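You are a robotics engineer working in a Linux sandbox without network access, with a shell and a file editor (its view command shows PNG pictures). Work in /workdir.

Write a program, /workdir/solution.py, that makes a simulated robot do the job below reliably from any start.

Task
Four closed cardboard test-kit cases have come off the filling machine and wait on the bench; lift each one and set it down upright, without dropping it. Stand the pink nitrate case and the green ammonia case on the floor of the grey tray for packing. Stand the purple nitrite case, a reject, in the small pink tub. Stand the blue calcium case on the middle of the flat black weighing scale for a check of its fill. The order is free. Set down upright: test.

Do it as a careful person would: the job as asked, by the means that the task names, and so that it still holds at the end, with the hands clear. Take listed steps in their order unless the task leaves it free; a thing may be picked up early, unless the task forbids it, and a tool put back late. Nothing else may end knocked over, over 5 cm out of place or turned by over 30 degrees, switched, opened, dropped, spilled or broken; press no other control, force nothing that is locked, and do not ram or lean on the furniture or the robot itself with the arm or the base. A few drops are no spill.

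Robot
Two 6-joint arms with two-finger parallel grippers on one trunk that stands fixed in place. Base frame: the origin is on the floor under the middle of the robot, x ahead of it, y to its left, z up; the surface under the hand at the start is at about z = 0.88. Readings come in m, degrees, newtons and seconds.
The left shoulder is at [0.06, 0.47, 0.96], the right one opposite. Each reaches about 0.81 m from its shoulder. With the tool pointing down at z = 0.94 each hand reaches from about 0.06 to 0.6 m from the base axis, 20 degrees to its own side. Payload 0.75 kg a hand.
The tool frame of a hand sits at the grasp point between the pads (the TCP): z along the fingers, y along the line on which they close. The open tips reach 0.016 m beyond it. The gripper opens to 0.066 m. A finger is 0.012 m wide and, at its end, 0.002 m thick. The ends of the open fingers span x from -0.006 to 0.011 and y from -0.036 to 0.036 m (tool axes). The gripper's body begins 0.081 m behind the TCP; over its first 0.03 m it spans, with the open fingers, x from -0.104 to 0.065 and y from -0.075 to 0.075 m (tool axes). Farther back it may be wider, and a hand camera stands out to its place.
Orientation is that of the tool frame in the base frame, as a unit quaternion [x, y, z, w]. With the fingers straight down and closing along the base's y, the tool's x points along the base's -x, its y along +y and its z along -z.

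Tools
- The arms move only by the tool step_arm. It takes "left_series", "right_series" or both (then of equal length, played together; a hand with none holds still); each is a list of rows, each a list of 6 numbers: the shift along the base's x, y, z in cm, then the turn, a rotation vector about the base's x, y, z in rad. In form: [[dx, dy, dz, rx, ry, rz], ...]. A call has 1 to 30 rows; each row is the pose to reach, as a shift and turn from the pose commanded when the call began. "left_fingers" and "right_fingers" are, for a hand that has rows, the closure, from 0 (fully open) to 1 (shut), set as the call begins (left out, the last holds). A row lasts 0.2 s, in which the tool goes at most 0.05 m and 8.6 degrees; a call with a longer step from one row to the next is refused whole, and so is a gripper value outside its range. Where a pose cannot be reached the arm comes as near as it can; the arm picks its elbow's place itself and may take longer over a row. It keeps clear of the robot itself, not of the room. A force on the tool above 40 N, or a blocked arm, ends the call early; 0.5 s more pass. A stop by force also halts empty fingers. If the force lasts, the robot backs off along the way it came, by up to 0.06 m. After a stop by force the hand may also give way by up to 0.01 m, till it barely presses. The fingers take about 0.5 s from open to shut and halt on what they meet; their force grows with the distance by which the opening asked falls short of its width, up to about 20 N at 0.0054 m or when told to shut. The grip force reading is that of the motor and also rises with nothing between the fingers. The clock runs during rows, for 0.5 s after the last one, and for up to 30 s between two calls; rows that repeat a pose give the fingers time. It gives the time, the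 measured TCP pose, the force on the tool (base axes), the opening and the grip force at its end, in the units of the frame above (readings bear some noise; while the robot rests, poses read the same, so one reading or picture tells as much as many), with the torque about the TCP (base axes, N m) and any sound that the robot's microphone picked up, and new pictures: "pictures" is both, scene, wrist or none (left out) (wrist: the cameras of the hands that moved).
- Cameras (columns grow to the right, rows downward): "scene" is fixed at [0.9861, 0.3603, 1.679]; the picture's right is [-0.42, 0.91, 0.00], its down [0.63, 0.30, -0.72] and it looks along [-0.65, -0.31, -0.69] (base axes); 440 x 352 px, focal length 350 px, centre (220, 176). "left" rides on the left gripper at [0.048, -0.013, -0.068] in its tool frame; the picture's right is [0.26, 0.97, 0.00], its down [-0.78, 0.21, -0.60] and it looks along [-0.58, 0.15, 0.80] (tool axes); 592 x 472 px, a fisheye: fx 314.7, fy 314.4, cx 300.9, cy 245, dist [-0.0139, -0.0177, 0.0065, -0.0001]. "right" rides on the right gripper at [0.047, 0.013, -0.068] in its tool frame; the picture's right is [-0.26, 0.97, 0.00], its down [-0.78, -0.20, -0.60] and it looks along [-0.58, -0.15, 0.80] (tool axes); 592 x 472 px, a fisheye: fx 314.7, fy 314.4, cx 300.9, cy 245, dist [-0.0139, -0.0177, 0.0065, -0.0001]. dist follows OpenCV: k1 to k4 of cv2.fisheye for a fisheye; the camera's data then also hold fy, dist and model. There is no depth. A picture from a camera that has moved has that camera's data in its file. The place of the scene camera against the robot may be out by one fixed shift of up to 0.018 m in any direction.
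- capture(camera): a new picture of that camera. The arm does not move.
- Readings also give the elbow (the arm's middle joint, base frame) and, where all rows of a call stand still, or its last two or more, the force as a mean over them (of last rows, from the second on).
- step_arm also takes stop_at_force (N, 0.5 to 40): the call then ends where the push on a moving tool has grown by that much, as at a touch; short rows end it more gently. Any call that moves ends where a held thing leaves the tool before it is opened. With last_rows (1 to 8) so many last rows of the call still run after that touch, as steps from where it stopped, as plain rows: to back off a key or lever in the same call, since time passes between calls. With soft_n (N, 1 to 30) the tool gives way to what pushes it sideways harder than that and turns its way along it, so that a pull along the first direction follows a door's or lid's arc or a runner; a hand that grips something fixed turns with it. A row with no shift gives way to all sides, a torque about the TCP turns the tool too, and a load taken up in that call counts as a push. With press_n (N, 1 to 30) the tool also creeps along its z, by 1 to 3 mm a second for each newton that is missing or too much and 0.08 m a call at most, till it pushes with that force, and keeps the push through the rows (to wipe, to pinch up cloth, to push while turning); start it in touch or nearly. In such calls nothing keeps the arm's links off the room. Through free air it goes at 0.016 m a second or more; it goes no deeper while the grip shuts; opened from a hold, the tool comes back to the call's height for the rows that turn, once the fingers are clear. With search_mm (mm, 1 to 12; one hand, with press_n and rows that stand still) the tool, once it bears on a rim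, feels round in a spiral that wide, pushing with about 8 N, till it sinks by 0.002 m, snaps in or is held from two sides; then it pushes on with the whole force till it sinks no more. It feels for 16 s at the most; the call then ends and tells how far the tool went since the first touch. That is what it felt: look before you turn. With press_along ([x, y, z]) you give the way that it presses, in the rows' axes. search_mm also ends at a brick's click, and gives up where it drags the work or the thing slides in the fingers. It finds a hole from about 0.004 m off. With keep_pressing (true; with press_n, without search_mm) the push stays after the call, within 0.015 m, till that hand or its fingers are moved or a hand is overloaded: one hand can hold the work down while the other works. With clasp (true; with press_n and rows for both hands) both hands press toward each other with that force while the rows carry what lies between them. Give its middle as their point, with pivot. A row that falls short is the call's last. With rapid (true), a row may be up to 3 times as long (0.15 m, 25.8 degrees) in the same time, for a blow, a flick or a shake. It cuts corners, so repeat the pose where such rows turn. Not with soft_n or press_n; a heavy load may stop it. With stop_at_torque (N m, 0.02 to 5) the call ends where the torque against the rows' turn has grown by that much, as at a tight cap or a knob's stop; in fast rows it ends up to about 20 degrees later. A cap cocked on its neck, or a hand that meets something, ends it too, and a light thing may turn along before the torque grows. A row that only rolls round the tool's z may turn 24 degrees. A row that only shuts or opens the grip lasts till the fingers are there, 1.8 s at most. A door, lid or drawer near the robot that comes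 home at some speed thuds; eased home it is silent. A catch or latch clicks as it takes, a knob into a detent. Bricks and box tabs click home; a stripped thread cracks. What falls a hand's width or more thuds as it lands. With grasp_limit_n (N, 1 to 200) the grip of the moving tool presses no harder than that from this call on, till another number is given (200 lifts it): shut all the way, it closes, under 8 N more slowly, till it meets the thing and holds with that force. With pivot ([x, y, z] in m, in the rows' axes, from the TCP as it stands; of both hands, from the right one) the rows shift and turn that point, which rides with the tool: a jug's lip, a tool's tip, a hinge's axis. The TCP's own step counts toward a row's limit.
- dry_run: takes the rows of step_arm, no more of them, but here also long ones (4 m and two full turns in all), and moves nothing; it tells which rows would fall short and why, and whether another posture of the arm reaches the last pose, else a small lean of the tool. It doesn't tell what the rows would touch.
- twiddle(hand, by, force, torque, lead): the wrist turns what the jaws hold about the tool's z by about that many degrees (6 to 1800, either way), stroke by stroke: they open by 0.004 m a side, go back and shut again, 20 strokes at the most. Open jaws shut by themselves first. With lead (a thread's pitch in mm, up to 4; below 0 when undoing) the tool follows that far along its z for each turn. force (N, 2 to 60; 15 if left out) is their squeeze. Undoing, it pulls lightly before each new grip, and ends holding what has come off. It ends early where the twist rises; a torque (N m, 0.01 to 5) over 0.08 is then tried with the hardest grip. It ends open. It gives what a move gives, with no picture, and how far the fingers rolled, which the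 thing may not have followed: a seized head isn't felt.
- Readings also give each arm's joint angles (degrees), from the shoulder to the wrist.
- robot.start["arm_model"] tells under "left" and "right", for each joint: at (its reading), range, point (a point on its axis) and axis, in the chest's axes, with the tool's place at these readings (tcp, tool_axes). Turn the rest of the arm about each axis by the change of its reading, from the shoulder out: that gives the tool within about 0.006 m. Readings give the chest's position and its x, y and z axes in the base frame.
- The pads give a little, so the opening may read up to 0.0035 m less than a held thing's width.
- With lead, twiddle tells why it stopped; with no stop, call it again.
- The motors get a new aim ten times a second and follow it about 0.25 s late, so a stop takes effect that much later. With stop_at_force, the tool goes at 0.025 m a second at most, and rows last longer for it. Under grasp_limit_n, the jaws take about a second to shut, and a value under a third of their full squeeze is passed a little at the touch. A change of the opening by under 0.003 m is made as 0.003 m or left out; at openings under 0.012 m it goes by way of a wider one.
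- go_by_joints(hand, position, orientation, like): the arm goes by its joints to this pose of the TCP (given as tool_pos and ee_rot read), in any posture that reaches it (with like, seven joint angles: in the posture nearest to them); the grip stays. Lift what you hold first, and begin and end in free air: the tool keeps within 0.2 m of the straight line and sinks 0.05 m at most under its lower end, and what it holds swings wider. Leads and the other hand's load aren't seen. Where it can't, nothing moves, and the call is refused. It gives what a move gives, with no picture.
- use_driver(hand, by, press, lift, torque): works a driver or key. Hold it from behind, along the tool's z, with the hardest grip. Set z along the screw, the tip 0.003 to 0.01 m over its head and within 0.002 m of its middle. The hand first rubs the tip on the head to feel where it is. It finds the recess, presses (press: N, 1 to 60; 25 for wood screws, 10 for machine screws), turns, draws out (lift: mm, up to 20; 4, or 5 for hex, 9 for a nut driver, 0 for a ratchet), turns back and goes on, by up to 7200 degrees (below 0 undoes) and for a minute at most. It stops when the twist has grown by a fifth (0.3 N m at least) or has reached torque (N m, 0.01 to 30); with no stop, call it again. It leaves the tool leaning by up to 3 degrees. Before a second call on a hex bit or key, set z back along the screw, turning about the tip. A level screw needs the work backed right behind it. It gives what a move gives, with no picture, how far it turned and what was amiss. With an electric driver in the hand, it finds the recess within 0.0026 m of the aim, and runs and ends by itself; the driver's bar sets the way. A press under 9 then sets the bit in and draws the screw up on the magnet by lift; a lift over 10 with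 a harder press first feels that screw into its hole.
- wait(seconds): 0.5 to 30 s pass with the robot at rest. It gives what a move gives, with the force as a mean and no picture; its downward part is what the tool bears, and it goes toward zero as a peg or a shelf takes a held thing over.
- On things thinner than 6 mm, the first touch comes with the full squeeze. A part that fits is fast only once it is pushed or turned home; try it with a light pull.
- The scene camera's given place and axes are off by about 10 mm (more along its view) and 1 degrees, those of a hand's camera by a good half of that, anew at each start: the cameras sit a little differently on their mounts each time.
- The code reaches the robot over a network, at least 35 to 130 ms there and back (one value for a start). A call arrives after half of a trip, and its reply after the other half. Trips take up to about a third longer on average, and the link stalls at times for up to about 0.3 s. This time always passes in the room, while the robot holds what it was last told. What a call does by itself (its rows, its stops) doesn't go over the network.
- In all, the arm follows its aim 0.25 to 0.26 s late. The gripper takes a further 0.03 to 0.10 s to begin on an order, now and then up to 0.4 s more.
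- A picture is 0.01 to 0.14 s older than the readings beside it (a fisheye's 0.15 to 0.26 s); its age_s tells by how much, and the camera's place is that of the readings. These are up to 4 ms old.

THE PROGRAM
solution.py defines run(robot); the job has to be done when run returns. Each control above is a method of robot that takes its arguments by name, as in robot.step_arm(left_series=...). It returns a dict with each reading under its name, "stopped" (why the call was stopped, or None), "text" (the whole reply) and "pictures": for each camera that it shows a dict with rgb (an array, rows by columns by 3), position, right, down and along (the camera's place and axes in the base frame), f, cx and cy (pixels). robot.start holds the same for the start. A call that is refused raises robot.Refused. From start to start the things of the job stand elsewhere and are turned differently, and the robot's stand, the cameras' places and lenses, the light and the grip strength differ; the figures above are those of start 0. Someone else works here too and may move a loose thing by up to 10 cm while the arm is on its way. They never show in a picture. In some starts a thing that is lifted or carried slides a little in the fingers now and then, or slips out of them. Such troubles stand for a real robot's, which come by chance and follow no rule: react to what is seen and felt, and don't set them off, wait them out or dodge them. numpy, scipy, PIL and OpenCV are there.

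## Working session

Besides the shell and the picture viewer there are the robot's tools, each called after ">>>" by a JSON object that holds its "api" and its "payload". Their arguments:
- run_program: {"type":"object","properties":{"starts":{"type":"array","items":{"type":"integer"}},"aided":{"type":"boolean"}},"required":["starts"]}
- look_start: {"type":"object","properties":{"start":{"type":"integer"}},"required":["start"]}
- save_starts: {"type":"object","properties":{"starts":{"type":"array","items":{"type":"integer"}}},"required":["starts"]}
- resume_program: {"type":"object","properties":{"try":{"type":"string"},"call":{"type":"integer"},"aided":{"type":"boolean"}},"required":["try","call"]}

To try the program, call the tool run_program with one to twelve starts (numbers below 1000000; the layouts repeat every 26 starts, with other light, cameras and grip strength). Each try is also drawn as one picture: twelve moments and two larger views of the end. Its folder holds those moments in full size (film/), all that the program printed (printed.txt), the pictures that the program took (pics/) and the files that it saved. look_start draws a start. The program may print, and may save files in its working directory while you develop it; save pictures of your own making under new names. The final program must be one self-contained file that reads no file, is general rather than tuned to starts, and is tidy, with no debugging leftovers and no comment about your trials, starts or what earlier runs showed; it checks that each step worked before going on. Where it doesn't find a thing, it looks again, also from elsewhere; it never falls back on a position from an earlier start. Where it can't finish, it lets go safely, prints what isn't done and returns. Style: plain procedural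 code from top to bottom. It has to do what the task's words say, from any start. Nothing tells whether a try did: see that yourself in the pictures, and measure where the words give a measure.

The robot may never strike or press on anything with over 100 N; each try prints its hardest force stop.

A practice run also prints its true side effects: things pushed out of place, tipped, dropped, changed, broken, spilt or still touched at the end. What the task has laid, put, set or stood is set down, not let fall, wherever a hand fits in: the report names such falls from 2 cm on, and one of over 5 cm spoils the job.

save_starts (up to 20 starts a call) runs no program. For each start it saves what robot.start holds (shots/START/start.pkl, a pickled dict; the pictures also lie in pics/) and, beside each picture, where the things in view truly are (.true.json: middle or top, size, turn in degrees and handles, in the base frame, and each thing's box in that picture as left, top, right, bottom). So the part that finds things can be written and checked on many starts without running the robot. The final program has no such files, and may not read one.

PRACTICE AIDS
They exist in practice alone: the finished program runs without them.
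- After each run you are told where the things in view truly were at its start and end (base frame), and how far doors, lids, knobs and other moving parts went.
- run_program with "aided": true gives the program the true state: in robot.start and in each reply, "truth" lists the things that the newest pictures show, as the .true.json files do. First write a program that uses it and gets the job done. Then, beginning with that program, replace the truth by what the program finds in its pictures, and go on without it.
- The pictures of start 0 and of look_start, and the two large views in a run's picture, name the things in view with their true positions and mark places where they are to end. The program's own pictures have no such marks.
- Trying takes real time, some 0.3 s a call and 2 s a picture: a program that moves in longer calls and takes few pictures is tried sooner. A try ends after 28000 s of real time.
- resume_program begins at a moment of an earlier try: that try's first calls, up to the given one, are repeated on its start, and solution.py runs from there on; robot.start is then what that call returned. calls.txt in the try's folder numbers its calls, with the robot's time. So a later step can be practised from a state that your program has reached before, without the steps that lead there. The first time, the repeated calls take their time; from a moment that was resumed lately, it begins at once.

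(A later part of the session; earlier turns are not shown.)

View /workdir/dev/tmp/v1.png

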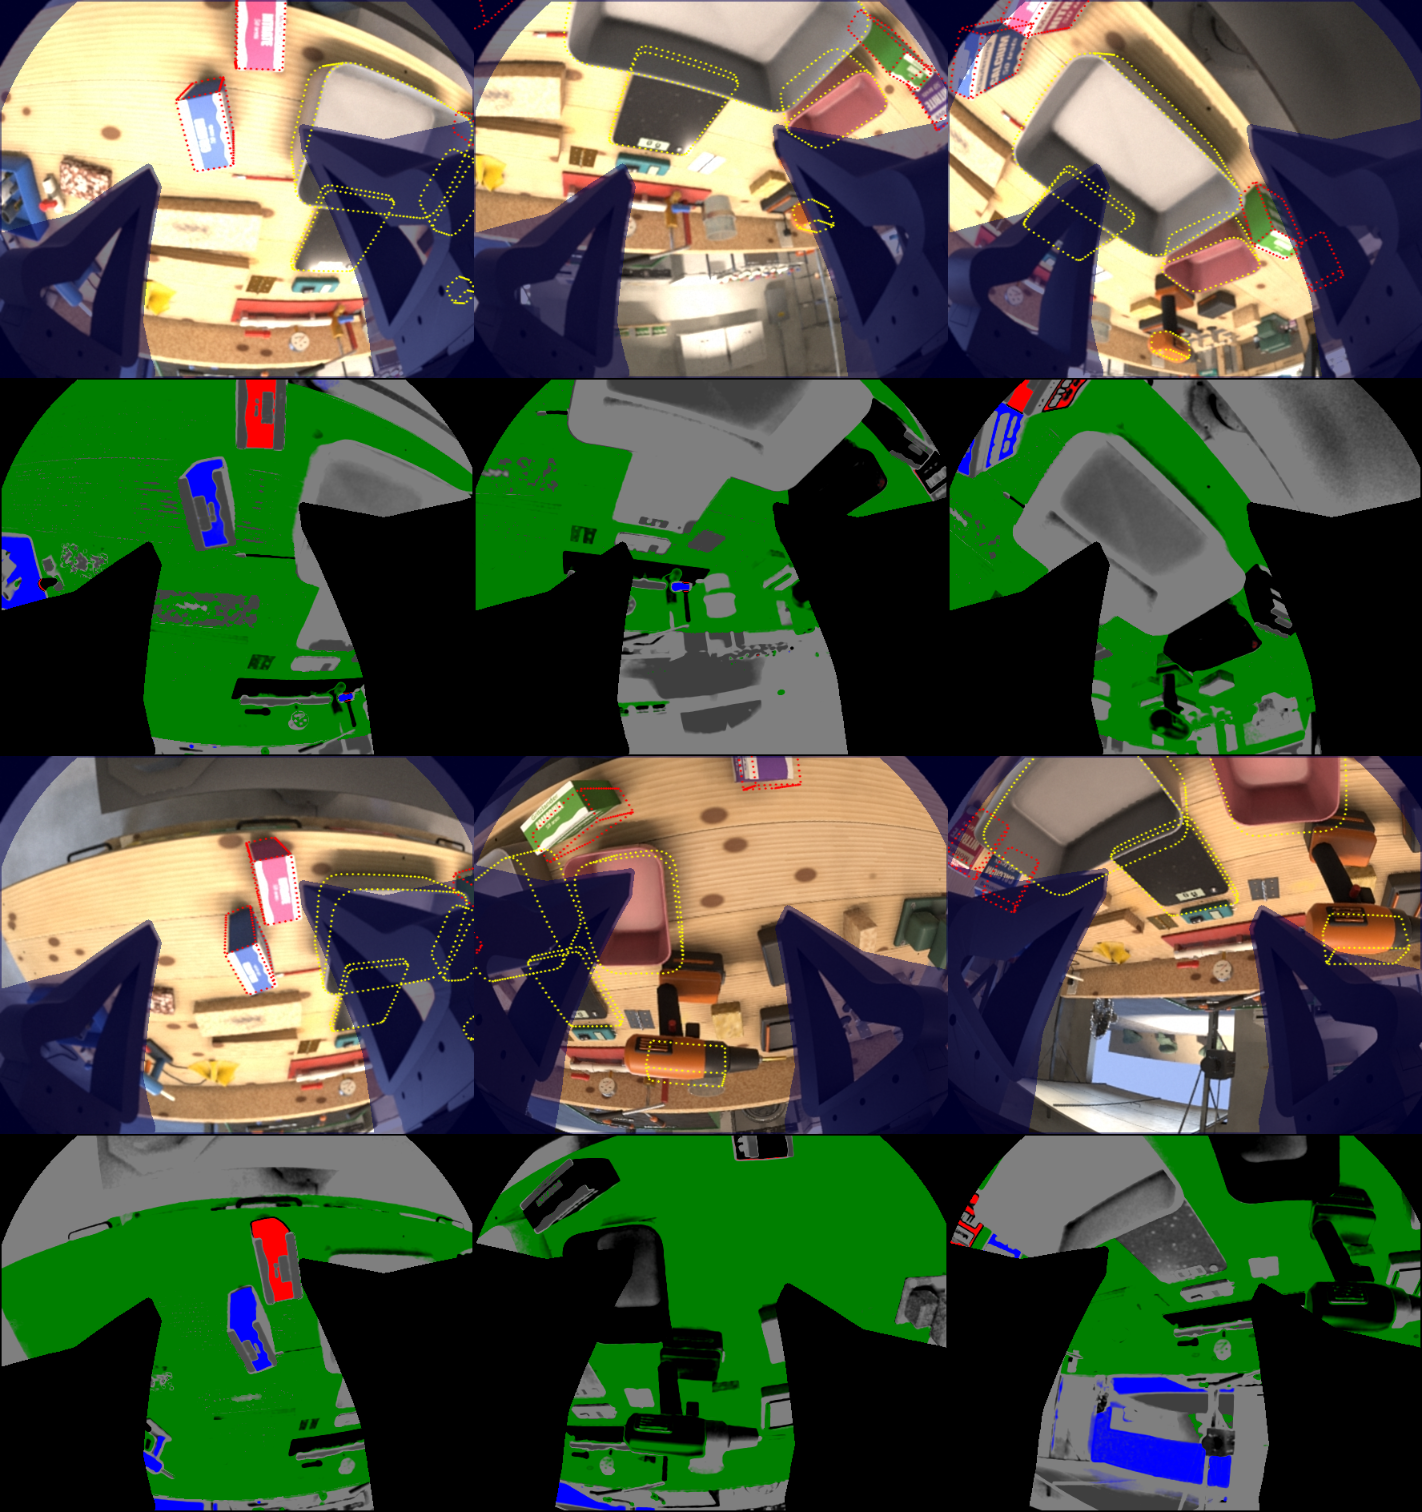

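>>> {"api": "run_program", "payload": {"starts": [214,2069,2002,2029,24,2095,2036,2072,2096,2005,2024,2026]}}

```text
start 214: the program ran to its end; ended at 333 s after 179 calls; force stops 1, the hardest at 40 N; side effects: none; picture: runs/022_start214/film.png
truly, at the start (base frame, m): nitrate test kit middle [0.307, -0.312, 0.94], turned 9.0 degrees; grey tray top [0.412, -0.079, 0.883], turned -89.0 degrees; ammonia test kit middle [0.314, 0.168, 0.94], turned 106.0 degrees; nitrite test kit middle [0.284, 0.4, 0.94], turned 178.0 degrees; pink tub top [0.466, 0.191, 0.883], turned 172.0 degrees; calcium test kit middle [0.426, -0.348, 0.94], turned -161.0 degrees; bench scale pan top [0.622, -0.05, 0.898], turned 90.0 degrees; grey tray middle [0.412, -0.079, 0.93], turned -89.0 degrees; pink tub middle [0.466, 0.191, 0.92], turned 172.0 degrees; pencil middle [0.53, -0.22, 0.884], turned 95.0 degrees; drill driver direction switch middle [0.622, 0.238, 1.044], slid to -0.005 (shut -0.005, open 0.005); assembly bench second drawer middle [0.445, 0.195, 0.768], slid to 0.0 (shut 0.0, open 0.34); drill driver middle [0.628, 0.244, 1.02], turned -15.0 degrees; drill driver trigger middle [0.634, 0.264, 1.033], slid to -0.0 (shut 0.0, open 0.008); bench scale middle [0.64, -0.05, 0.889], turned 90.0 degrees; assembly bench third drawer middle [0.445, -0.295, 0.768], slid to 0.0 (shut 0.0, open 0.34)
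truly, at the end (base frame, m): nitrate test kit middle [0.417, -0.135, 0.944], turned 2.0 degrees; grey tray top [0.412, -0.079, 0.883], turned -89.0 degrees; ammonia test kit middle [0.408, -0.023, 0.944], turned 140.0 degrees; nitrite test kit middle [0.468, 0.187, 0.944], turned 171.0 degrees; calcium test kit middle [0.622, -0.045, 0.958], turned -140.0 degrees; pink tub middle [0.469, 0.19, 0.92], turned 171.0 degrees; drill driver chuck middle [0.652, 0.332, 1.08], turned to 0.0 degrees (shut 0.0, open 360.0); drill driver direction switch middle [0.622, 0.238, 1.044], slid to -0.005 (shut -0.005, open 0.005); drill driver trigger middle [0.634, 0.264, 1.033], slid to -0.0 (shut 0.0, open 0.008); drill driver middle [0.628, 0.244, 1.02], turned -15.0 degrees; grey tray middle [0.412, -0.079, 0.93], turned -89.0 degrees; pencil middle [0.53, -0.22, 0.884], turned 95.0 degrees
truly, parts that move: drill driver direction switch slides from -5 (shut) to 5 (open) mm: -5 at the start, -5 to -5 on the way, -5 at the end; assembly bench second drawer slides from 0 (shut) to 340 (open) mm: 0 at the start, 0 to 0 on the way, 0 at the end; drill driver trigger slides from 0 (shut) to 8 (open) mm: -0 at the start, -0 to -0 on the way, -0 at the end; assembly bench third drawer slides from 0 (shut) to 340 (open) mm: 0 at the start, 0 to 0 on the way, 0 at the end; drill driver chuck turns from 0 (shut) to 360 (open) degrees: 0 at the start, 0 to 0 on the way, 0 at the end; drill driver battery release button slides from 0 (shut) to 4 (open) mm: -0 at the start, -0 to -0 on the way, -0 at the end; bench scale tare button slides from 0 (shut) to 2 (open) mm: -0 at the start, -0 to -0 on the way, -0 at the end; moisture meter power switch turns from -7 (shut) to 7 (open) degrees: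 -7 at the start, -7 to -7 on the way, -7 at the end

start 2069: the program ran to its end; ended at 276 s after 142 calls; force stops 0; side effects: none; picture: runs/022_start2069/film.png
truly, at the start (base frame, m): nitrate test kit middle [0.282, -0.361, 0.94], turned 93.0 degrees; grey tray top [0.368, -0.115, 0.883], turned 88.0 degrees; ammonia test kit middle [0.329, 0.126, 0.94], turned 111.0 degrees; nitrite test kit middle [0.377, 0.357, 0.94], turned -137.0 degrees; pink tub top [0.464, 0.164, 0.883], turned 88.0 degrees; calcium test kit middle [0.392, -0.376, 0.94], turned -74.0 degrees; bench scale pan top [0.622, -0.1, 0.898], turned 90.0 degrees; grey tray middle [0.368, -0.115, 0.93], turned 88.0 degrees; pink tub middle [0.464, 0.164, 0.92], turned 88.0 degrees; pencil middle [0.53, -0.27, 0.884], turned 95.0 degrees; drill driver direction switch middle [0.622, 0.188, 1.044], slid to -0.005 (shut -0.005, open 0.005); assembly bench second drawer middle [0.445, 0.145, 0.768], slid to 0.0 (shut 0.0, open 0.34); drill driver middle [0.628, 0.194, 1.02], turned -15.0 degrees; bench scale middle [0.64, -0.1, 0.889], turned 90.0 degrees; drill driver trigger middle [0.634, 0.214, 1.033], slid to -0.0 (shut 0.0, open 0.008); assembly bench third drawer middle [0.445, -0.345, 0.768], slid to 0.0 (shut 0.0, open 0.34)
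truly, at the end (base frame, m): nitrate test kit middle [0.366, -0.172, 0.944], turned -1.0 degrees; grey tray top [0.37, -0.114, 0.883], turned 88.0 degrees; ammonia test kit middle [0.351, -0.056, 0.944], turned 98.0 degrees; nitrite test kit middle [0.465, 0.158, 0.944], turned 88.0 degrees; pink tub top [0.466, 0.162, 0.883], turned 88.0 degrees; calcium test kit middle [0.619, -0.099, 0.958], turned -139.0 degrees; bench scale pan top [0.622, -0.1, 0.898], turned 90.0 degrees; grey tray middle [0.37, -0.114, 0.93], turned 88.0 degrees; pink tub middle [0.466, 0.162, 0.92], turned 88.0 degrees; drill driver chuck middle [0.652, 0.282, 1.08], turned to 0.0 degrees (shut 0.0, open 360.0); pencil middle [0.53, -0.27, 0.884], turned 95.0 degrees; drill driver direction switch middle [0.622, 0.188, 1.044], slid to -0.005 (shut -0.005, open 0.005); drill driver trigger middle [0.634, 0.214, 1.033], slid to -0.0 (shut 0.0, open 0.008)
truly, parts that move: drill driver direction switch slides from -5 (shut) to 5 (open) mm: -5 at the start, -5 to -5 on the way, -5 at the end; assembly bench second drawer slides from 0 (shut) to 340 (open) mm: 0 at the start, 0 to 0 on the way, 0 at the end; drill driver trigger slides from 0 (shut) to 8 (open) mm: -0 at the start, -0 to -0 on the way, -0 at the end; assembly bench third drawer slides from 0 (shut) to 340 (open) mm: 0 at the start, 0 to 0 on the way, 0 at the end; drill driver chuck turns from 0 (shut) to 360 (open) degrees: 0 at the start, 0 to 0 on the way, 0 at the end; drill driver battery release button slides from 0 (shut) to 4 (open) mm: -0 at the start, -0 to -0 on the way, -0 at the end; assembly bench fourth drawer slides from 0 (shut) to 340 (open) mm: 0 at the start, 0 to 0 on the way, 0 at the end; bench scale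 tare button slides from 0 (shut) to 2 (open) mm: -0 at the start, -0 to -0 on the way, -0 at the end

start 2002: the program ran to its end; ended at 268 s after 135 calls; force stops 1, the hardest at 40 N; side effects: none; picture: runs/022_start2002/film.png
truly, at the start (base frame, m): nitrate test kit middle [0.338, -0.251, 0.94], turned 117.0 degrees; grey tray top [0.388, -0.024, 0.883], turned -98.0 degrees; ammonia test kit middle [0.294, 0.249, 0.94], turned 170.0 degrees; nitrite test kit middle [0.329, 0.466, 0.94], turned 81.0 degrees; pink tub top [0.462, 0.285, 0.883], turned -11.0 degrees; calcium test kit middle [0.544, -0.343, 0.94], turned -102.0 degrees; bench scale pan top [0.622, 0.0, 0.898], turned 90.0 degrees; grey tray middle [0.388, -0.024, 0.93], turned -98.0 degrees; pink tub middle [0.462, 0.285, 0.92], turned -11.0 degrees; drill driver direction switch middle [0.622, 0.288, 1.044], slid to -0.005 (shut -0.005, open 0.005); pencil middle [0.53, -0.17, 0.884], turned 95.0 degrees; drill driver middle [0.628, 0.294, 1.02], turned -15.0 degrees; assembly bench second drawer middle [0.445, 0.245, 0.768], slid to 0.0 (shut 0.0, open 0.34); drill driver trigger middle [0.634, 0.314, 1.033], slid to -0.0 (shut 0.0, open 0.008); assembly bench third drawer middle [0.445, -0.245, 0.768], slid to 0.0 (shut 0.0, open 0.34); drill driver chuck middle [0.652, 0.382, 1.08], turned to 0.0 degrees (shut 0.0, open 360.0)
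truly, at the end (base frame, m): nitrate test kit middle [0.382, -0.08, 0.944], turned -7.0 degrees; grey tray top [0.388, -0.024, 0.883], turned -98.0 degrees; ammonia test kit middle [0.398, 0.036, 0.944], turned 171.0 degrees; nitrite test kit middle [0.464, 0.286, 0.944], turned -10.0 degrees; pink tub top [0.464, 0.284, 0.883], turned -11.0 degrees; calcium test kit middle [0.623, 0.005, 0.958], turned -140.0 degrees; bench scale pan top [0.622, 0.0, 0.898], turned 90.0 degrees; pink tub middle [0.464, 0.284, 0.92], turned -11.0 degrees; drill driver direction switch middle [0.622, 0.288, 1.044], slid to -0.005 (shut -0.005, open 0.005); drill driver middle [0.628, 0.294, 1.02], turned -15.0 degrees; drill driver chuck middle [0.652, 0.382, 1.08], turned to 0.0 degrees (shut 0.0, open 360.0); drill driver trigger middle [0.634, 0.314, 1.033], slid to -0.0 (shut 0.0, open 0.008)
truly, parts that move: drill driver direction switch slides from -5 (shut) to 5 (open) mm: -5 at the start, -5 to -5 on the way, -5 at the end; assembly bench second drawer slides from 0 (shut) to 340 (open) mm: 0 at the start, 0 to 0 on the way, 0 at the end; drill driver trigger slides from 0 (shut) to 8 (open) mm: -0 at the start, -0 to -0 on the way, -0 at the end; assembly bench third drawer slides from 0 (shut) to 340 (open) mm: 0 at the start, 0 to 0 on the way, 0 at the end; drill driver chuck turns from 0 (shut) to 360 (open) degrees: 0 at the start, 0 to 0 on the way, 0 at the end; spare ball valve handle turns from 0 (shut) to 90 (open) degrees: 0 at the start, 0 to 0 on the way, 0 at the end; hot glue gun trigger slides from 0 (shut) to 12 (open) mm: -0 at the start, -0 to -0 on the way, -0 at the end; hot glue gun power switch turns from -7 (shut) to 7 (open) degrees: -7 at the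 start, -7 to -7 on the way, -7 at the end

start 2029: the program ran to its end; ended at 270 s after 137 calls; force stops 0; side effects: none; picture: runs/022_start2029/film.png
truly, at the start (base frame, m): nitrate test kit middle [0.368, -0.274, 0.94], turned 91.0 degrees; grey tray top [0.4, 0.0, 0.883], turned 90.0 degrees; ammonia test kit middle [0.282, 0.223, 0.94], turned -48.0 degrees; nitrite test kit middle [0.299, 0.397, 0.94], turned -68.0 degrees; pink tub top [0.476, 0.256, 0.883], turned 180.0 degrees; calcium test kit middle [0.467, -0.286, 0.94], turned -137.0 degrees; bench scale pan top [0.622, 0.0, 0.898], turned 90.0 degrees; grey tray middle [0.4, 0.0, 0.93], turned 90.0 degrees; pink tub middle [0.476, 0.256, 0.92], turned 180.0 degrees; pencil middle [0.53, -0.17, 0.884], turned 95.0 degrees; drill driver direction switch middle [0.621, 0.288, 1.044], slid to -0.005 (shut -0.005, open 0.005); drill driver middle [0.628, 0.294, 1.02], turned -15.0 degrees; assembly bench second drawer middle [0.445, 0.245, 0.768], slid to 0.0 (shut 0.0, open 0.34); drill driver trigger middle [0.634, 0.315, 1.033], slid to -0.0 (shut 0.0, open 0.008); assembly bench third drawer middle [0.445, -0.245, 0.768], slid to 0.0 (shut 0.0, open 0.34); drill driver chuck middle [0.652, 0.382, 1.08], turned to 0.0 degrees (shut 0.0, open 360.0)
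truly, at the end (base frame, m): nitrate test kit middle [0.399, -0.06, 0.944], turned -179.0 degrees; grey tray top [0.4, 0.0, 0.883], turned 90.0 degrees; ammonia test kit middle [0.398, 0.059, 0.944], turned 0.0 degrees; nitrite test kit middle [0.479, 0.251, 0.944], turned 0.0 degrees; calcium test kit middle [0.624, 0.0, 0.958], turned -121.0 degrees; pink tub middle [0.479, 0.255, 0.92], turned 180.0 degrees; drill driver direction switch middle [0.621, 0.288, 1.044], slid to -0.005 (shut -0.005, open 0.005); drill driver chuck middle [0.652, 0.382, 1.08], turned to 0.0 degrees (shut 0.0, open 360.0); drill driver middle [0.628, 0.294, 1.02], turned -15.0 degrees; drill driver trigger middle [0.634, 0.315, 1.033], slid to -0.0 (shut 0.0, open 0.008)
truly, parts that move: drill driver direction switch slides from -5 (shut) to 5 (open) mm: -5 at the start, -5 to -5 on the way, -5 at the end; assembly bench second drawer slides from 0 (shut) to 340 (open) mm: 0 at the start, 0 to 0 on the way, 0 at the end; drill driver trigger slides from 0 (shut) to 8 (open) mm: -0 at the start, -0 to -0 on the way, -0 at the end; assembly bench third drawer slides from 0 (shut) to 340 (open) mm: 0 at the start, 0 to 0 on the way, 0 at the end; drill driver chuck turns from 0 (shut) to 360 (open) degrees: 0 at the start, 0 to 0 on the way, 0 at the end; bench scale tare button slides from 0 (shut) to 2 (open) mm: -0 at the start, -0 to -0 on the way, -0 at the end; assembly bench first drawer slides from 0 (shut) to 340 (open) mm: 0 at the start, 0 to 0 on the way, 0 at the end; drill driver battery release button slides from 0 (shut) to 4 (open) mm: -0 at the start, -0 to -0 on the way, -0 at the end

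start 24: the program ran to its end; ended at 247 s after 133 calls; force stops 0; side effects: none; picture: runs/022_start24/film.png
truly, at the start (base frame, m): nitrate test kit middle [0.368, -0.274, 0.94], turned -177.0 degrees; grey tray top [0.367, -0.074, 0.883], turned -95.0 degrees; ammonia test kit middle [0.299, 0.18, 0.94], turned 150.0 degrees; nitrite test kit middle [0.378, 0.452, 0.94], turned 166.0 degrees; pink tub top [0.464, 0.263, 0.883], turned -2.0 degrees; calcium test kit middle [0.46, -0.303, 0.94], turned 94.0 degrees; bench scale pan top [0.622, 0.0, 0.898], turned 90.0 degrees; grey tray middle [0.367, -0.074, 0.93], turned -95.0 degrees; pink tub middle [0.464, 0.263, 0.92], turned -2.0 degrees; pencil middle [0.53, -0.17, 0.884], turned 95.0 degrees; assembly bench second drawer middle [0.445, 0.245, 0.768], slid to 0.0 (shut 0.0, open 0.34); drill driver direction switch middle [0.622, 0.288, 1.044], slid to -0.005 (shut -0.005, open 0.005); assembly bench third drawer middle [0.445, -0.245, 0.768], slid to 0.0 (shut 0.0, open 0.34); drill driver middle [0.628, 0.294, 1.02], turned -15.0 degrees; drill driver trigger middle [0.634, 0.314, 1.033], slid to -0.0 (shut 0.0, open 0.008); bench scale middle [0.64, 0.0, 0.889], turned 90.0 degrees
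truly, at the end (base frame, m): nitrate test kit middle [0.36, -0.132, 0.944], turned 176.0 degrees; ammonia test kit middle [0.374, -0.02, 0.944], turned 154.0 degrees; nitrite test kit middle [0.468, 0.262, 0.944], turned 178.0 degrees; pink tub top [0.466, 0.262, 0.883], turned -2.0 degrees; calcium test kit middle [0.622, 0.001, 0.958], turned 40.0 degrees; pink tub middle [0.466, 0.262, 0.92], turned -2.0 degrees; drill driver direction switch middle [0.622, 0.288, 1.044], slid to -0.005 (shut -0.005, open 0.005); grey tray middle [0.368, -0.074, 0.93], turned -95.0 degrees; drill driver chuck middle [0.652, 0.382, 1.08], turned to 0.0 degrees (shut 0.0, open 360.0); drill driver middle [0.628, 0.294, 1.02], turned -15.0 degrees; drill driver trigger middle [0.634, 0.314, 1.033], slid to -0.0 (shut 0.0, open 0.008)
truly, parts that move: assembly bench second drawer slides from 0 (shut) to 340 (open) mm: 0 at the start, 0 to 0 on the way, 0 at the end; drill driver direction switch slides from -5 (shut) to 5 (open) mm: -5 at the start, -5 to -5 on the way, -5 at the end; assembly bench third drawer slides from 0 (shut) to 340 (open) mm: 0 at the start, 0 to 0 on the way, 0 at the end; drill driver trigger slides from 0 (shut) to 8 (open) mm: -0 at the start, -0 to -0 on the way, -0 at the end; drill driver chuck turns from 0 (shut) to 360 (open) degrees: 0 at the start, 0 to 0 on the way, 0 at the end; assembly bench fourth drawer slides from 0 (shut) to 340 (open) mm: 0 at the start, 0 to 0 on the way, 0 at the end; hot glue gun trigger slides from 0 (shut) to 12 (open) mm: -0 at the start, -0 to -0 on the way, -0 at the end; bench scale tare button slides from 0 (shut) to 2 (open) mm: -0 at the start, -0 to -0 on the way, -0 at the end

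start 2095: the program ran to its end; ended at 274 s after 137 calls; force stops 0; side effects: none; picture: runs/022_start2095/film.png
truly, at the start (base frame, m): nitrate test kit middle [0.282, -0.361, 0.94], turned 93.0 degrees; grey tray top [0.368, -0.115, 0.883], turned 88.0 degrees; ammonia test kit middle [0.329, 0.126, 0.94], turned 111.0 degrees; nitrite test kit middle [0.377, 0.357, 0.94], turned -137.0 degrees; pink tub top [0.464, 0.164, 0.883], turned 88.0 degrees; calcium test kit middle [0.392, -0.376, 0.94], turned -74.0 degrees; bench scale pan top [0.622, -0.1, 0.898], turned 90.0 degrees; grey tray middle [0.368, -0.115, 0.93], turned 88.0 degrees; pink tub middle [0.464, 0.164, 0.92], turned 88.0 degrees; pencil middle [0.53, -0.27, 0.884], turned 95.0 degrees; drill driver direction switch middle [0.622, 0.188, 1.044], slid to -0.005 (shut -0.005, open 0.005); assembly bench second drawer middle [0.445, 0.145, 0.768], slid to 0.0 (shut 0.0, open 0.34); drill driver middle [0.628, 0.194, 1.02], turned -15.0 degrees; drill driver trigger middle [0.634, 0.214, 1.033], slid to -0.0 (shut 0.0, open 0.008); bench scale middle [0.64, -0.1, 0.889], turned 90.0 degrees; assembly bench third drawer middle [0.445, -0.345, 0.768], slid to 0.0 (shut 0.0, open 0.34)
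truly, at the end (base frame, m): nitrate test kit middle [0.369, -0.173, 0.944], turned -1.0 degrees; grey tray top [0.369, -0.115, 0.883], turned 88.0 degrees; ammonia test kit middle [0.372, -0.058, 0.944], turned 139.0 degrees; nitrite test kit middle [0.465, 0.164, 0.944], turned 89.0 degrees; pink tub top [0.465, 0.163, 0.883], turned 88.0 degrees; calcium test kit middle [0.619, -0.1, 0.958], turned -139.0 degrees; bench scale pan top [0.622, -0.1, 0.898], turned 90.0 degrees; grey tray middle [0.369, -0.115, 0.93], turned 88.0 degrees; pink tub middle [0.465, 0.163, 0.92], turned 88.0 degrees; drill driver chuck middle [0.652, 0.282, 1.08], turned to 0.0 degrees (shut 0.0, open 360.0); pencil middle [0.53, -0.27, 0.884], turned 95.0 degrees; drill driver direction switch middle [0.622, 0.188, 1.044], slid to -0.005 (shut -0.005, open 0.005); drill driver trigger middle [0.634, 0.214, 1.033], slid to -0.0 (shut 0.0, open 0.008)
truly, parts that move: drill driver direction switch slides from -5 (shut) to 5 (open) mm: -5 at the start, -5 to -5 on the way, -5 at the end; assembly bench second drawer slides from 0 (shut) to 340 (open) mm: 0 at the start, 0 to 0 on the way, 0 at the end; drill driver trigger slides from 0 (shut) to 8 (open) mm: -0 at the start, -0 to -0 on the way, -0 at the end; assembly bench third drawer slides from 0 (shut) to 340 (open) mm: 0 at the start, 0 to 0 on the way, 0 at the end; drill driver chuck turns from 0 (shut) to 360 (open) degrees: 0 at the start, 0 to 0 on the way, 0 at the end; drill driver battery release button slides from 0 (shut) to 4 (open) mm: -0 at the start, -0 to -0 on the way, -0 at the end; assembly bench fourth drawer slides from 0 (shut) to 340 (open) mm: 0 at the start, 0 to 0 on the way, 0 at the end; bench scale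 tare button slides from 0 (shut) to 2 (open) mm: -0 at the start, -0 to -0 on the way, -0 at the end

start 2036: the program ran to its end; ended at 255 s after 133 calls; force stops 0; side effects: none; picture: runs/022_start2036/film.png
truly, at the start (base frame, m): nitrate test kit middle [0.4, -0.359, 0.94], turned -35.0 degrees; grey tray top [0.421, -0.08, 0.883], turned 88.0 degrees; ammonia test kit middle [0.35, 0.17, 0.94], turned 90.0 degrees; nitrite test kit middle [0.434, 0.336, 0.94], turned 177.0 degrees; pink tub top [0.5, 0.2, 0.883], turned -180.0 degrees; calcium test kit middle [0.529, -0.413, 0.94], turned -64.0 degrees; bench scale pan top [0.672, -0.05, 0.898], turned 90.0 degrees; grey tray middle [0.421, -0.08, 0.93], turned 88.0 degrees; pink tub middle [0.5, 0.2, 0.92], turned -180.0 degrees; assembly bench second drawer middle [0.495, 0.195, 0.768], slid to 0.0 (shut 0.0, open 0.34); pencil middle [0.58, -0.22, 0.884], turned 95.0 degrees; drill driver direction switch middle [0.672, 0.238, 1.044], slid to -0.005 (shut -0.005, open 0.005); drill driver middle [0.678, 0.244, 1.02], turned -15.0 degrees
truly, at the end (base frame, m): nitrate test kit middle [0.419, -0.138, 0.944], turned -2.0 degrees; ammonia test kit middle [0.425, -0.022, 0.944], turned 138.0 degrees; nitrite test kit middle [0.501, 0.2, 0.944], turned -179.0 degrees; calcium test kit middle [0.675, -0.05, 0.958], turned 49.0 degrees; bench scale pan top [0.672, -0.05, 0.898], turned 90.0 degrees; pink tub middle [0.503, 0.199, 0.92], turned 180.0 degrees
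truly, parts that move: assembly bench second drawer slides from 0 (shut) to 340 (open) mm: 0 at the start, 0 to 0 on the way, 0 at the end; drill driver direction switch slides from -5 (shut) to 5 (open) mm: -5 at the start, -5 to -5 on the way, -5 at the end; drill driver chuck turns from 0 (shut) to 360 (open) degrees: 0 at the start, 0 to 0 on the way, 0 at the end; drill driver trigger slides from 0 (shut) to 8 (open) mm: -0 at the start, -0 to -0 on the way, -0 at the end; assembly bench third drawer slides from 0 (shut) to 340 (open) mm: 0 at the start, 0 to 0 on the way, 0 at the end; assembly bench fourth drawer slides from 0 (shut) to 340 (open) mm: 0 at the start, 0 to 0 on the way, 0 at the end; spare ball valve handle turns from 0 (shut) to 90 (open) degrees: 0 at the start, 0 to 0 on the way, 0 at the end; bench scale tare button slides from 0 (shut) to 2 (open) mm: -0 at the start, -0 to -0 on the way, -0 at the end

start 2072: the program ran to its end; ended at 312 s after 163 calls; force stops 0; side effects: none; picture: runs/022_start2072/film.png
truly, at the start (base frame, m): nitrate test kit middle [0.318, -0.296, 0.94], turned -131.0 degrees; grey tray top [0.359, -0.004, 0.883], turned -89.0 degrees; ammonia test kit middle [0.298, 0.206, 0.94], turned 133.0 degrees; nitrite test kit middle [0.319, 0.406, 0.94], turned 98.0 degrees; pink tub top [0.463, 0.276, 0.883], turned -175.0 degrees; calcium test kit middle [0.455, -0.343, 0.94], turned 15.0 degrees; bench scale pan top [0.622, 0.0, 0.898], turned 90.0 degrees; grey tray middle [0.359, -0.004, 0.93], turned -89.0 degrees; pink tub middle [0.463, 0.276, 0.92], turned -175.0 degrees; drill driver direction switch middle [0.621, 0.288, 1.044], slid to -0.005 (shut -0.005, open 0.005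); drill driver middle [0.628, 0.294, 1.02], turned -15.0 degrees; drill driver trigger middle [0.634, 0.315, 1.033], slid to -0.0 (shut 0.0, open 0.008); assembly bench second drawer middle [0.445, 0.245, 0.768], slid to 0.0 (shut 0.0, open 0.34); pencil middle [0.53, -0.17, 0.884], turned 95.0 degrees; drill battery middle [0.633, 0.312, 0.905], turned -15.0 degrees; drill driver chuck middle [0.652, 0.382, 1.08], turned to 0.0 degrees (shut 0.0, open 360.0)
truly, at the end (base frame, m): nitrate test kit middle [0.36, -0.059, 0.944], turned -179.0 degrees; ammonia test kit middle [0.357, 0.057, 0.944], turned -179.0 degrees; nitrite test kit middle [0.464, 0.277, 0.944], turned -175.0 degrees; pink tub top [0.465, 0.276, 0.883], turned -176.0 degrees; calcium test kit middle [0.622, 0.002, 0.958], turned 50.0 degrees; bench scale pan top [0.622, 0.0, 0.898], turned 90.0 degrees; pink tub middle [0.465, 0.276, 0.92], turned -176.0 degrees; drill driver direction switch middle [0.621, 0.288, 1.044], slid to -0.005 (shut -0.005, open 0.005); drill driver chuck middle [0.652, 0.382, 1.08], turned to 0.0 degrees (shut 0.0, open 360.0); drill driver middle [0.628, 0.294, 1.02], turned -15.0 degrees; drill driver trigger middle [0.634, 0.315, 1.033], slid to -0.0 (shut 0.0, open 0.008)
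truly, parts that move: drill driver direction switch slides from -5 (shut) to 5 (open) mm: -5 at the start, -5 to -5 on the way, -5 at the end; drill driver trigger slides from 0 (shut) to 8 (open) mm: -0 at the start, -0 to -0 on the way, -0 at the end; assembly bench second drawer slides from 0 (shut) to 340 (open) mm: 0 at the start, 0 to 0 on the way, 0 at the end; drill driver chuck turns from 0 (shut) to 360 (open) degrees: 0 at the start, 0 to 0 on the way, 0 at the end; drill driver battery release button slides from 0 (shut) to 4 (open) mm: -0 at the start, -0 to -0 on the way, -0 at the end; assembly bench third drawer slides from 0 (shut) to 340 (open) mm: 0 at the start, 0 to 0 on the way, 0 at the end; bench scale tare button slides from 0 (shut) to 2 (open) mm: -0 at the start, -0 to -0 on the way, -0 at the end; assembly bench first drawer slides from 0 (shut) to 340 (open) mm: 0 at the start, 0 to 0 on the way, 0 at the end

start 2096: the program ran to its end; ended at 254 s after 131 calls; force stops 0; side effects: none; picture: runs/022_start2096/film.png
truly, at the start (base frame, m): nitrate test kit middle [0.336, -0.334, 0.94], turned 86.0 degrees; grey tray top [0.4, 0.0, 0.883], turned 90.0 degrees; ammonia test kit middle [0.292, 0.267, 0.94], turned 103.0 degrees; nitrite test kit middle [0.309, 0.396, 0.94], turned 164.0 degrees; pink tub top [0.452, 0.235, 0.883], turned -178.0 degrees; calcium test kit middle [0.461, -0.339, 0.94], turned -97.0 degrees; bench scale pan top [0.622, 0.0, 0.898], turned 90.0 degrees; grey tray middle [0.4, 0.0, 0.93], turned 90.0 degrees; pink tub middle [0.452, 0.235, 0.92], turned -178.0 degrees; pencil middle [0.53, -0.17, 0.884], turned 95.0 degrees; assembly bench second drawer middle [0.445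, 0.245, 0.768], slid to 0.0 (shut 0.0, open 0.34); assembly bench third drawer middle [0.445, -0.245, 0.768], slid to 0.0 (shut 0.0, open 0.34); drill driver direction switch middle [0.621, 0.288, 1.044], slid to -0.005 (shut -0.005, open 0.005); drill driver middle [0.628, 0.294, 1.02], turned -15.0 degrees; drill driver trigger middle [0.634, 0.315, 1.033], slid to -0.0 (shut 0.0, open 0.008); bench scale middle [0.64, 0.0, 0.889], turned 90.0 degrees
truly, at the end (base frame, m): nitrate test kit middle [0.402, -0.057, 0.944], turned 1.0 degrees; grey tray top [0.401, 0.0, 0.883], turned 90.0 degrees; ammonia test kit middle [0.402, 0.06, 0.944], turned -180.0 degrees; nitrite test kit middle [0.458, 0.234, 0.944], turned -178.0 degrees; calcium test kit middle [0.619, 0.0, 0.958], turned -130.0 degrees; pink tub middle [0.454, 0.234, 0.92], turned -178.0 degrees; drill driver direction switch middle [0.621, 0.288, 1.044], slid to -0.005 (shut -0.005, open 0.005); drill driver middle [0.628, 0.294, 1.02], turned -15.0 degrees; drill driver chuck middle [0.652, 0.382, 1.08], turned to 0.0 degrees (shut 0.0, open 360.0); drill driver trigger middle [0.634, 0.315, 1.033], slid to -0.0 (shut 0.0, open 0.008)
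truly, parts that move: assembly bench second drawer slides from 0 (shut) to 340 (open) mm: 0 at the start, 0 to 0 on the way, 0 at the end; assembly bench third drawer slides from 0 (shut) to 340 (open) mm: 0 at the start, 0 to 0 on the way, 0 at the end; drill driver direction switch slides from -5 (shut) to 5 (open) mm: -5 at the start, -5 to -5 on the way, -5 at the end; drill driver trigger slides from 0 (shut) to 8 (open) mm: -0 at the start, -0 to -0 on the way, -0 at the end; drill driver chuck turns from 0 (shut) to 360 (open) degrees: 0 at the start, 0 to 0 on the way, 0 at the end; drill driver battery release button slides from 0 (shut) to 4 (open) mm: -0 at the start, -0 to -0 on the way, -0 at the end; spare ball valve handle turns from 0 (shut) to 90 (open) degrees: 0 at the start, 0 to 0 on the way, 0 at the end; assembly bench fourth drawer slides from 0 (shut) to 340 (open) mm: 0 at the start, 0 to 0 on the way, 0 at the end

start 2005: the program ran to its end; ended at 258 s after 132 calls; force stops 0; side effects: none; picture: runs/022_start2005/film.png
truly, at the start (base frame, m): nitrate test kit middle [0.389, -0.31, 0.94], turned 75.0 degrees; grey tray top [0.375, -0.065, 0.883], turned 97.0 degrees; ammonia test kit middle [0.29, 0.151, 0.94], turned 147.0 degrees; nitrite test kit middle [0.366, 0.371, 0.94], turned -131.0 degrees; pink tub top [0.49, 0.204, 0.883], turned -86.0 degrees; calcium test kit middle [0.506, -0.383, 0.94], turned 5.0 degrees; bench scale pan top [0.622, -0.05, 0.898], turned 90.0 degrees; grey tray middle [0.375, -0.065, 0.93], turned 97.0 degrees; pink tub middle [0.49, 0.204, 0.92], turned -86.0 degrees; pencil middle [0.53, -0.22, 0.884], turned 95.0 degrees; drill driver direction switch middle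 [0.622, 0.238, 1.044], slid to -0.005 (shut -0.005, open 0.005); assembly bench second drawer middle [0.445, 0.195, 0.768], slid to 0.0 (shut 0.0, open 0.34); drill driver middle [0.628, 0.244, 1.02], turned -15.0 degrees; drill driver trigger middle [0.634, 0.264, 1.033], slid to -0.0 (shut 0.0, open 0.008); assembly bench third drawer middle [0.445, -0.295, 0.768], slid to 0.0 (shut 0.0, open 0.34); bench scale middle [0.64, -0.05, 0.889], turned 90.0 degrees
truly, at the end (base frame, m): nitrate test kit middle [0.386, -0.124, 0.944], turned 7.0 degrees; ammonia test kit middle [0.368, -0.005, 0.944], turned 97.0 degrees; nitrite test kit middle [0.493, 0.201, 0.944], turned 105.0 degrees; pink tub top [0.492, 0.202, 0.883], turned -86.0 degrees; calcium test kit middle [0.62, -0.045, 0.958], turned 39.0 degrees; bench scale pan top [0.622, -0.05, 0.898], turned 90.0 degrees; pink tub middle [0.492, 0.202, 0.92], turned -86.0 degrees; drill driver chuck middle [0.652, 0.332, 1.08], turned to 0.0 degrees (shut 0.0, open 360.0); drill driver direction switch middle [0.622, 0.238, 1.044], slid to -0.005 (shut -0.005, open 0.005); drill driver trigger middle [0.634, 0.264, 1.033], slid to -0.0 (shut 0.0, open 0.008); drill driver middle [0.628, 0.244, 1.02], turned -15.0 degrees
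truly, parts that move: drill driver direction switch slides from -5 (shut) to 5 (open) mm: -5 at the start, -5 to -5 on the way, -5 at the end; assembly bench second drawer slides from 0 (shut) to 340 (open) mm: 0 at the start, 0 to 0 on the way, 0 at the end; drill driver trigger slides from 0 (shut) to 8 (open) mm: -0 at the start, -0 to -0 on the way, -0 at the end; assembly bench third drawer slides from 0 (shut) to 340 (open) mm: 0 at the start, 0 to 0 on the way, 0 at the end; drill driver chuck turns from 0 (shut) to 360 (open) degrees: 0 at the start, 0 to 0 on the way, 0 at the end; spare ball valve handle turns from 0 (shut) to 90 (open) degrees: 0 at the start, 0 to 0 on the way, 0 at the end; bench scale tare button slides from 0 (shut) to 2 (open) mm: -0 at the start, -0 to -0 on the way, -0 at the end; moisture meter power switch turns from -7 (shut) to 7 (open) degrees: -7 at the start, -7 to -7 on the way, -7 at the end

start 2024: the program ran to its end; ended at 261 s after 131 calls; force stops 0; side effects: none; picture: runs/022_start2024/film.png
truly, at the start (base frame, m): nitrate test kit middle [0.408, -0.233, 0.94], turned 6.0 degrees; grey tray top [0.4, 0.0, 0.883], turned 90.0 degrees; ammonia test kit middle [0.3, 0.22, 0.94], turned 90.0 degrees; nitrite test kit middle [0.3, 0.34, 0.94], turned 90.0 degrees; pink tub top [0.441, 0.291, 0.883], turned 63.0 degrees; calcium test kit middle [0.452, -0.313, 0.94], turned 5.0 degrees; bench scale pan top [0.622, 0.0, 0.898], turned 90.0 degrees; pink tub middle [0.441, 0.291, 0.92], turned 63.0 degrees; grey tray middle [0.4, 0.0, 0.93], turned 90.0 degrees; drill driver direction switch middle [0.622, 0.288, 1.044], slid to -0.005 (shut -0.005, open 0.005); drill driver middle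 [0.628, 0.294, 1.02], turned -15.0 degrees; drill driver trigger middle [0.634, 0.314, 1.033], slid to -0.0 (shut 0.0, open 0.008); assembly bench second drawer middle [0.445, 0.245, 0.768], slid to 0.0 (shut 0.0, open 0.34); pencil middle [0.53, -0.17, 0.884], turned 95.0 degrees; drill battery middle [0.633, 0.312, 0.905], turned -15.0 degrees; drill driver chuck middle [0.652, 0.382, 1.08], turned to 0.0 degrees (shut 0.0, open 360.0)
truly, at the end (base frame, m): nitrate test kit middle [0.4, -0.06, 0.944], turned 0.0 degrees; ammonia test kit middle [0.403, 0.059, 0.944], turned 180.0 degrees; nitrite test kit middle [0.443, 0.287, 0.944], turned -118.0 degrees; pink tub top [0.441, 0.291, 0.883], turned 62.0 degrees; calcium test kit middle [0.621, 0.003, 0.958], turned 50.0 degrees; bench scale pan top [0.622, 0.0, 0.898], turned 90.0 degrees; pink tub middle [0.441, 0.291, 0.92], turned 62.0 degrees; drill driver direction switch middle [0.622, 0.288, 1.044], slid to -0.005 (shut -0.005, open 0.005); drill driver chuck middle [0.652, 0.382, 1.08], turned to 0.0 degrees (shut 0.0, open 360.0); drill driver middle [0.628, 0.294, 1.02], turned -15.0 degrees; drill driver trigger middle [0.634, 0.314, 1.033], slid to -0.0 (shut 0.0, open 0.008)
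truly, parts that move: drill driver direction switch slides from -5 (shut) to 5 (open) mm: -5 at the start, -5 to -5 on the way, -5 at the end; drill driver trigger slides from 0 (shut) to 8 (open) mm: -0 at the start, -0 to -0 on the way, -0 at the end; assembly bench second drawer slides from 0 (shut) to 340 (open) mm: 0 at the start, 0 to 0 on the way, 0 at the end; drill driver chuck turns from 0 (shut) to 360 (open) degrees: 0 at the start, 0 to 0 on the way, 0 at the end; drill driver battery release button slides from 0 (shut) to 4 (open) mm: -0 at the start, -0 to -0 on the way, -0 at the end; bench scale tare button slides from 0 (shut) to 2 (open) mm: -0 at the start, -0 to -0 on the way, -0 at the end; assembly bench third drawer slides from 0 (shut) to 340 (open) mm: 0 at the start, 0 to 0 on the way, 0 at the end; spare ball valve handle turns from 0 (shut) to 90 (open) degrees: 0 at the start, 0 to 0 on the way, 0 at the end

start 2026: the program ran to its end; ended at 263 s after 137 calls; force stops 1, the hardest at 40 N; side effects: none; picture: runs/022_start2026/film.png
truly, at the start (base frame, m): nitrate test kit middle [0.368, -0.274, 0.94], turned -177.0 degrees; grey tray top [0.367, -0.074, 0.883], turned -95.0 degrees; ammonia test kit middle [0.299, 0.18, 0.94], turned 150.0 degrees; nitrite test kit middle [0.378, 0.452, 0.94], turned 166.0 degrees; pink tub top [0.464, 0.263, 0.883], turned -2.0 degrees; calcium test kit middle [0.46, -0.303, 0.94], turned 94.0 degrees; bench scale pan top [0.622, 0.0, 0.898], turned 90.0 degrees; grey tray middle [0.367, -0.074, 0.93], turned -95.0 degrees; pink tub middle [0.464, 0.263, 0.92], turned -2.0 degrees; pencil middle [0.53, -0.17, 0.884], turned 95.0 degrees; drill driver direction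 switch middle [0.622, 0.288, 1.044], slid to -0.005 (shut -0.005, open 0.005); assembly bench third drawer middle [0.445, -0.245, 0.768], slid to 0.0 (shut 0.0, open 0.34); drill driver middle [0.628, 0.294, 1.02], turned -15.0 degrees; bench scale middle [0.64, 0.0, 0.889], turned 90.0 degrees; assembly bench second drawer middle [0.445, 0.245, 0.768], slid to 0.0 (shut 0.0, open 0.34); drill driver trigger middle [0.634, 0.314, 1.033], slid to -0.0 (shut 0.0, open 0.008)
truly, at the end (base frame, m): nitrate test kit middle [0.361, -0.134, 0.944], turned 175.0 degrees; ammonia test kit middle [0.373, -0.019, 0.944], turned 155.0 degrees; nitrite test kit middle [0.467, 0.264, 0.944], turned 177.0 degrees; pink tub top [0.466, 0.262, 0.883], turned -2.0 degrees; calcium test kit middle [0.619, -0.001, 0.958], turned 50.0 degrees; bench scale pan top [0.622, 0.0, 0.898], turned 90.0 degrees; pink tub middle [0.466, 0.262, 0.92], turned -2.0 degrees; drill driver direction switch middle [0.622, 0.288, 1.044], slid to -0.005 (shut -0.005, open 0.005); grey tray middle [0.368, -0.074, 0.93], turned -95.0 degrees; drill driver chuck middle [0.652, 0.382, 1.08], turned to 0.0 degrees (shut 0.0, open 360.0); drill driver middle [0.628, 0.294, 1.02], turned -15.0 degrees; drill driver trigger middle [0.634, 0.314, 1.033], slid to -0.0 (shut 0.0, open 0.008)
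truly, parts that move: drill driver direction switch slides from -5 (shut) to 5 (open) mm: -5 at the start, -5 to -5 on the way, -5 at the end; assembly bench third drawer slides from 0 (shut) to 340 (open) mm: 0 at the start, 0 to 0 on the way, 0 at the end; assembly bench second drawer slides from 0 (shut) to 340 (open) mm: 0 at the start, 0 to 0 on the way, 0 at the end; drill driver trigger slides from 0 (shut) to 8 (open) mm: -0 at the start, -0 to -0 on the way, -0 at the end; drill driver chuck turns from 0 (shut) to 360 (open) degrees: 0 at the start, 0 to 0 on the way, 0 at the end; spare ball valve handle turns from 0 (shut) to 90 (open) degrees: 0 at the start, 0 to 0 on the way, 0 at the end; assembly bench fourth drawer slides from 0 (shut) to 340 (open) mm: 0 at the start, 0 to 0 on the way, 0 at the end; moisture meter power switch turns from -7 (shut) to 7 (open) degrees: -7 at the start, -7 to -7 on the way, -7 at the end
```

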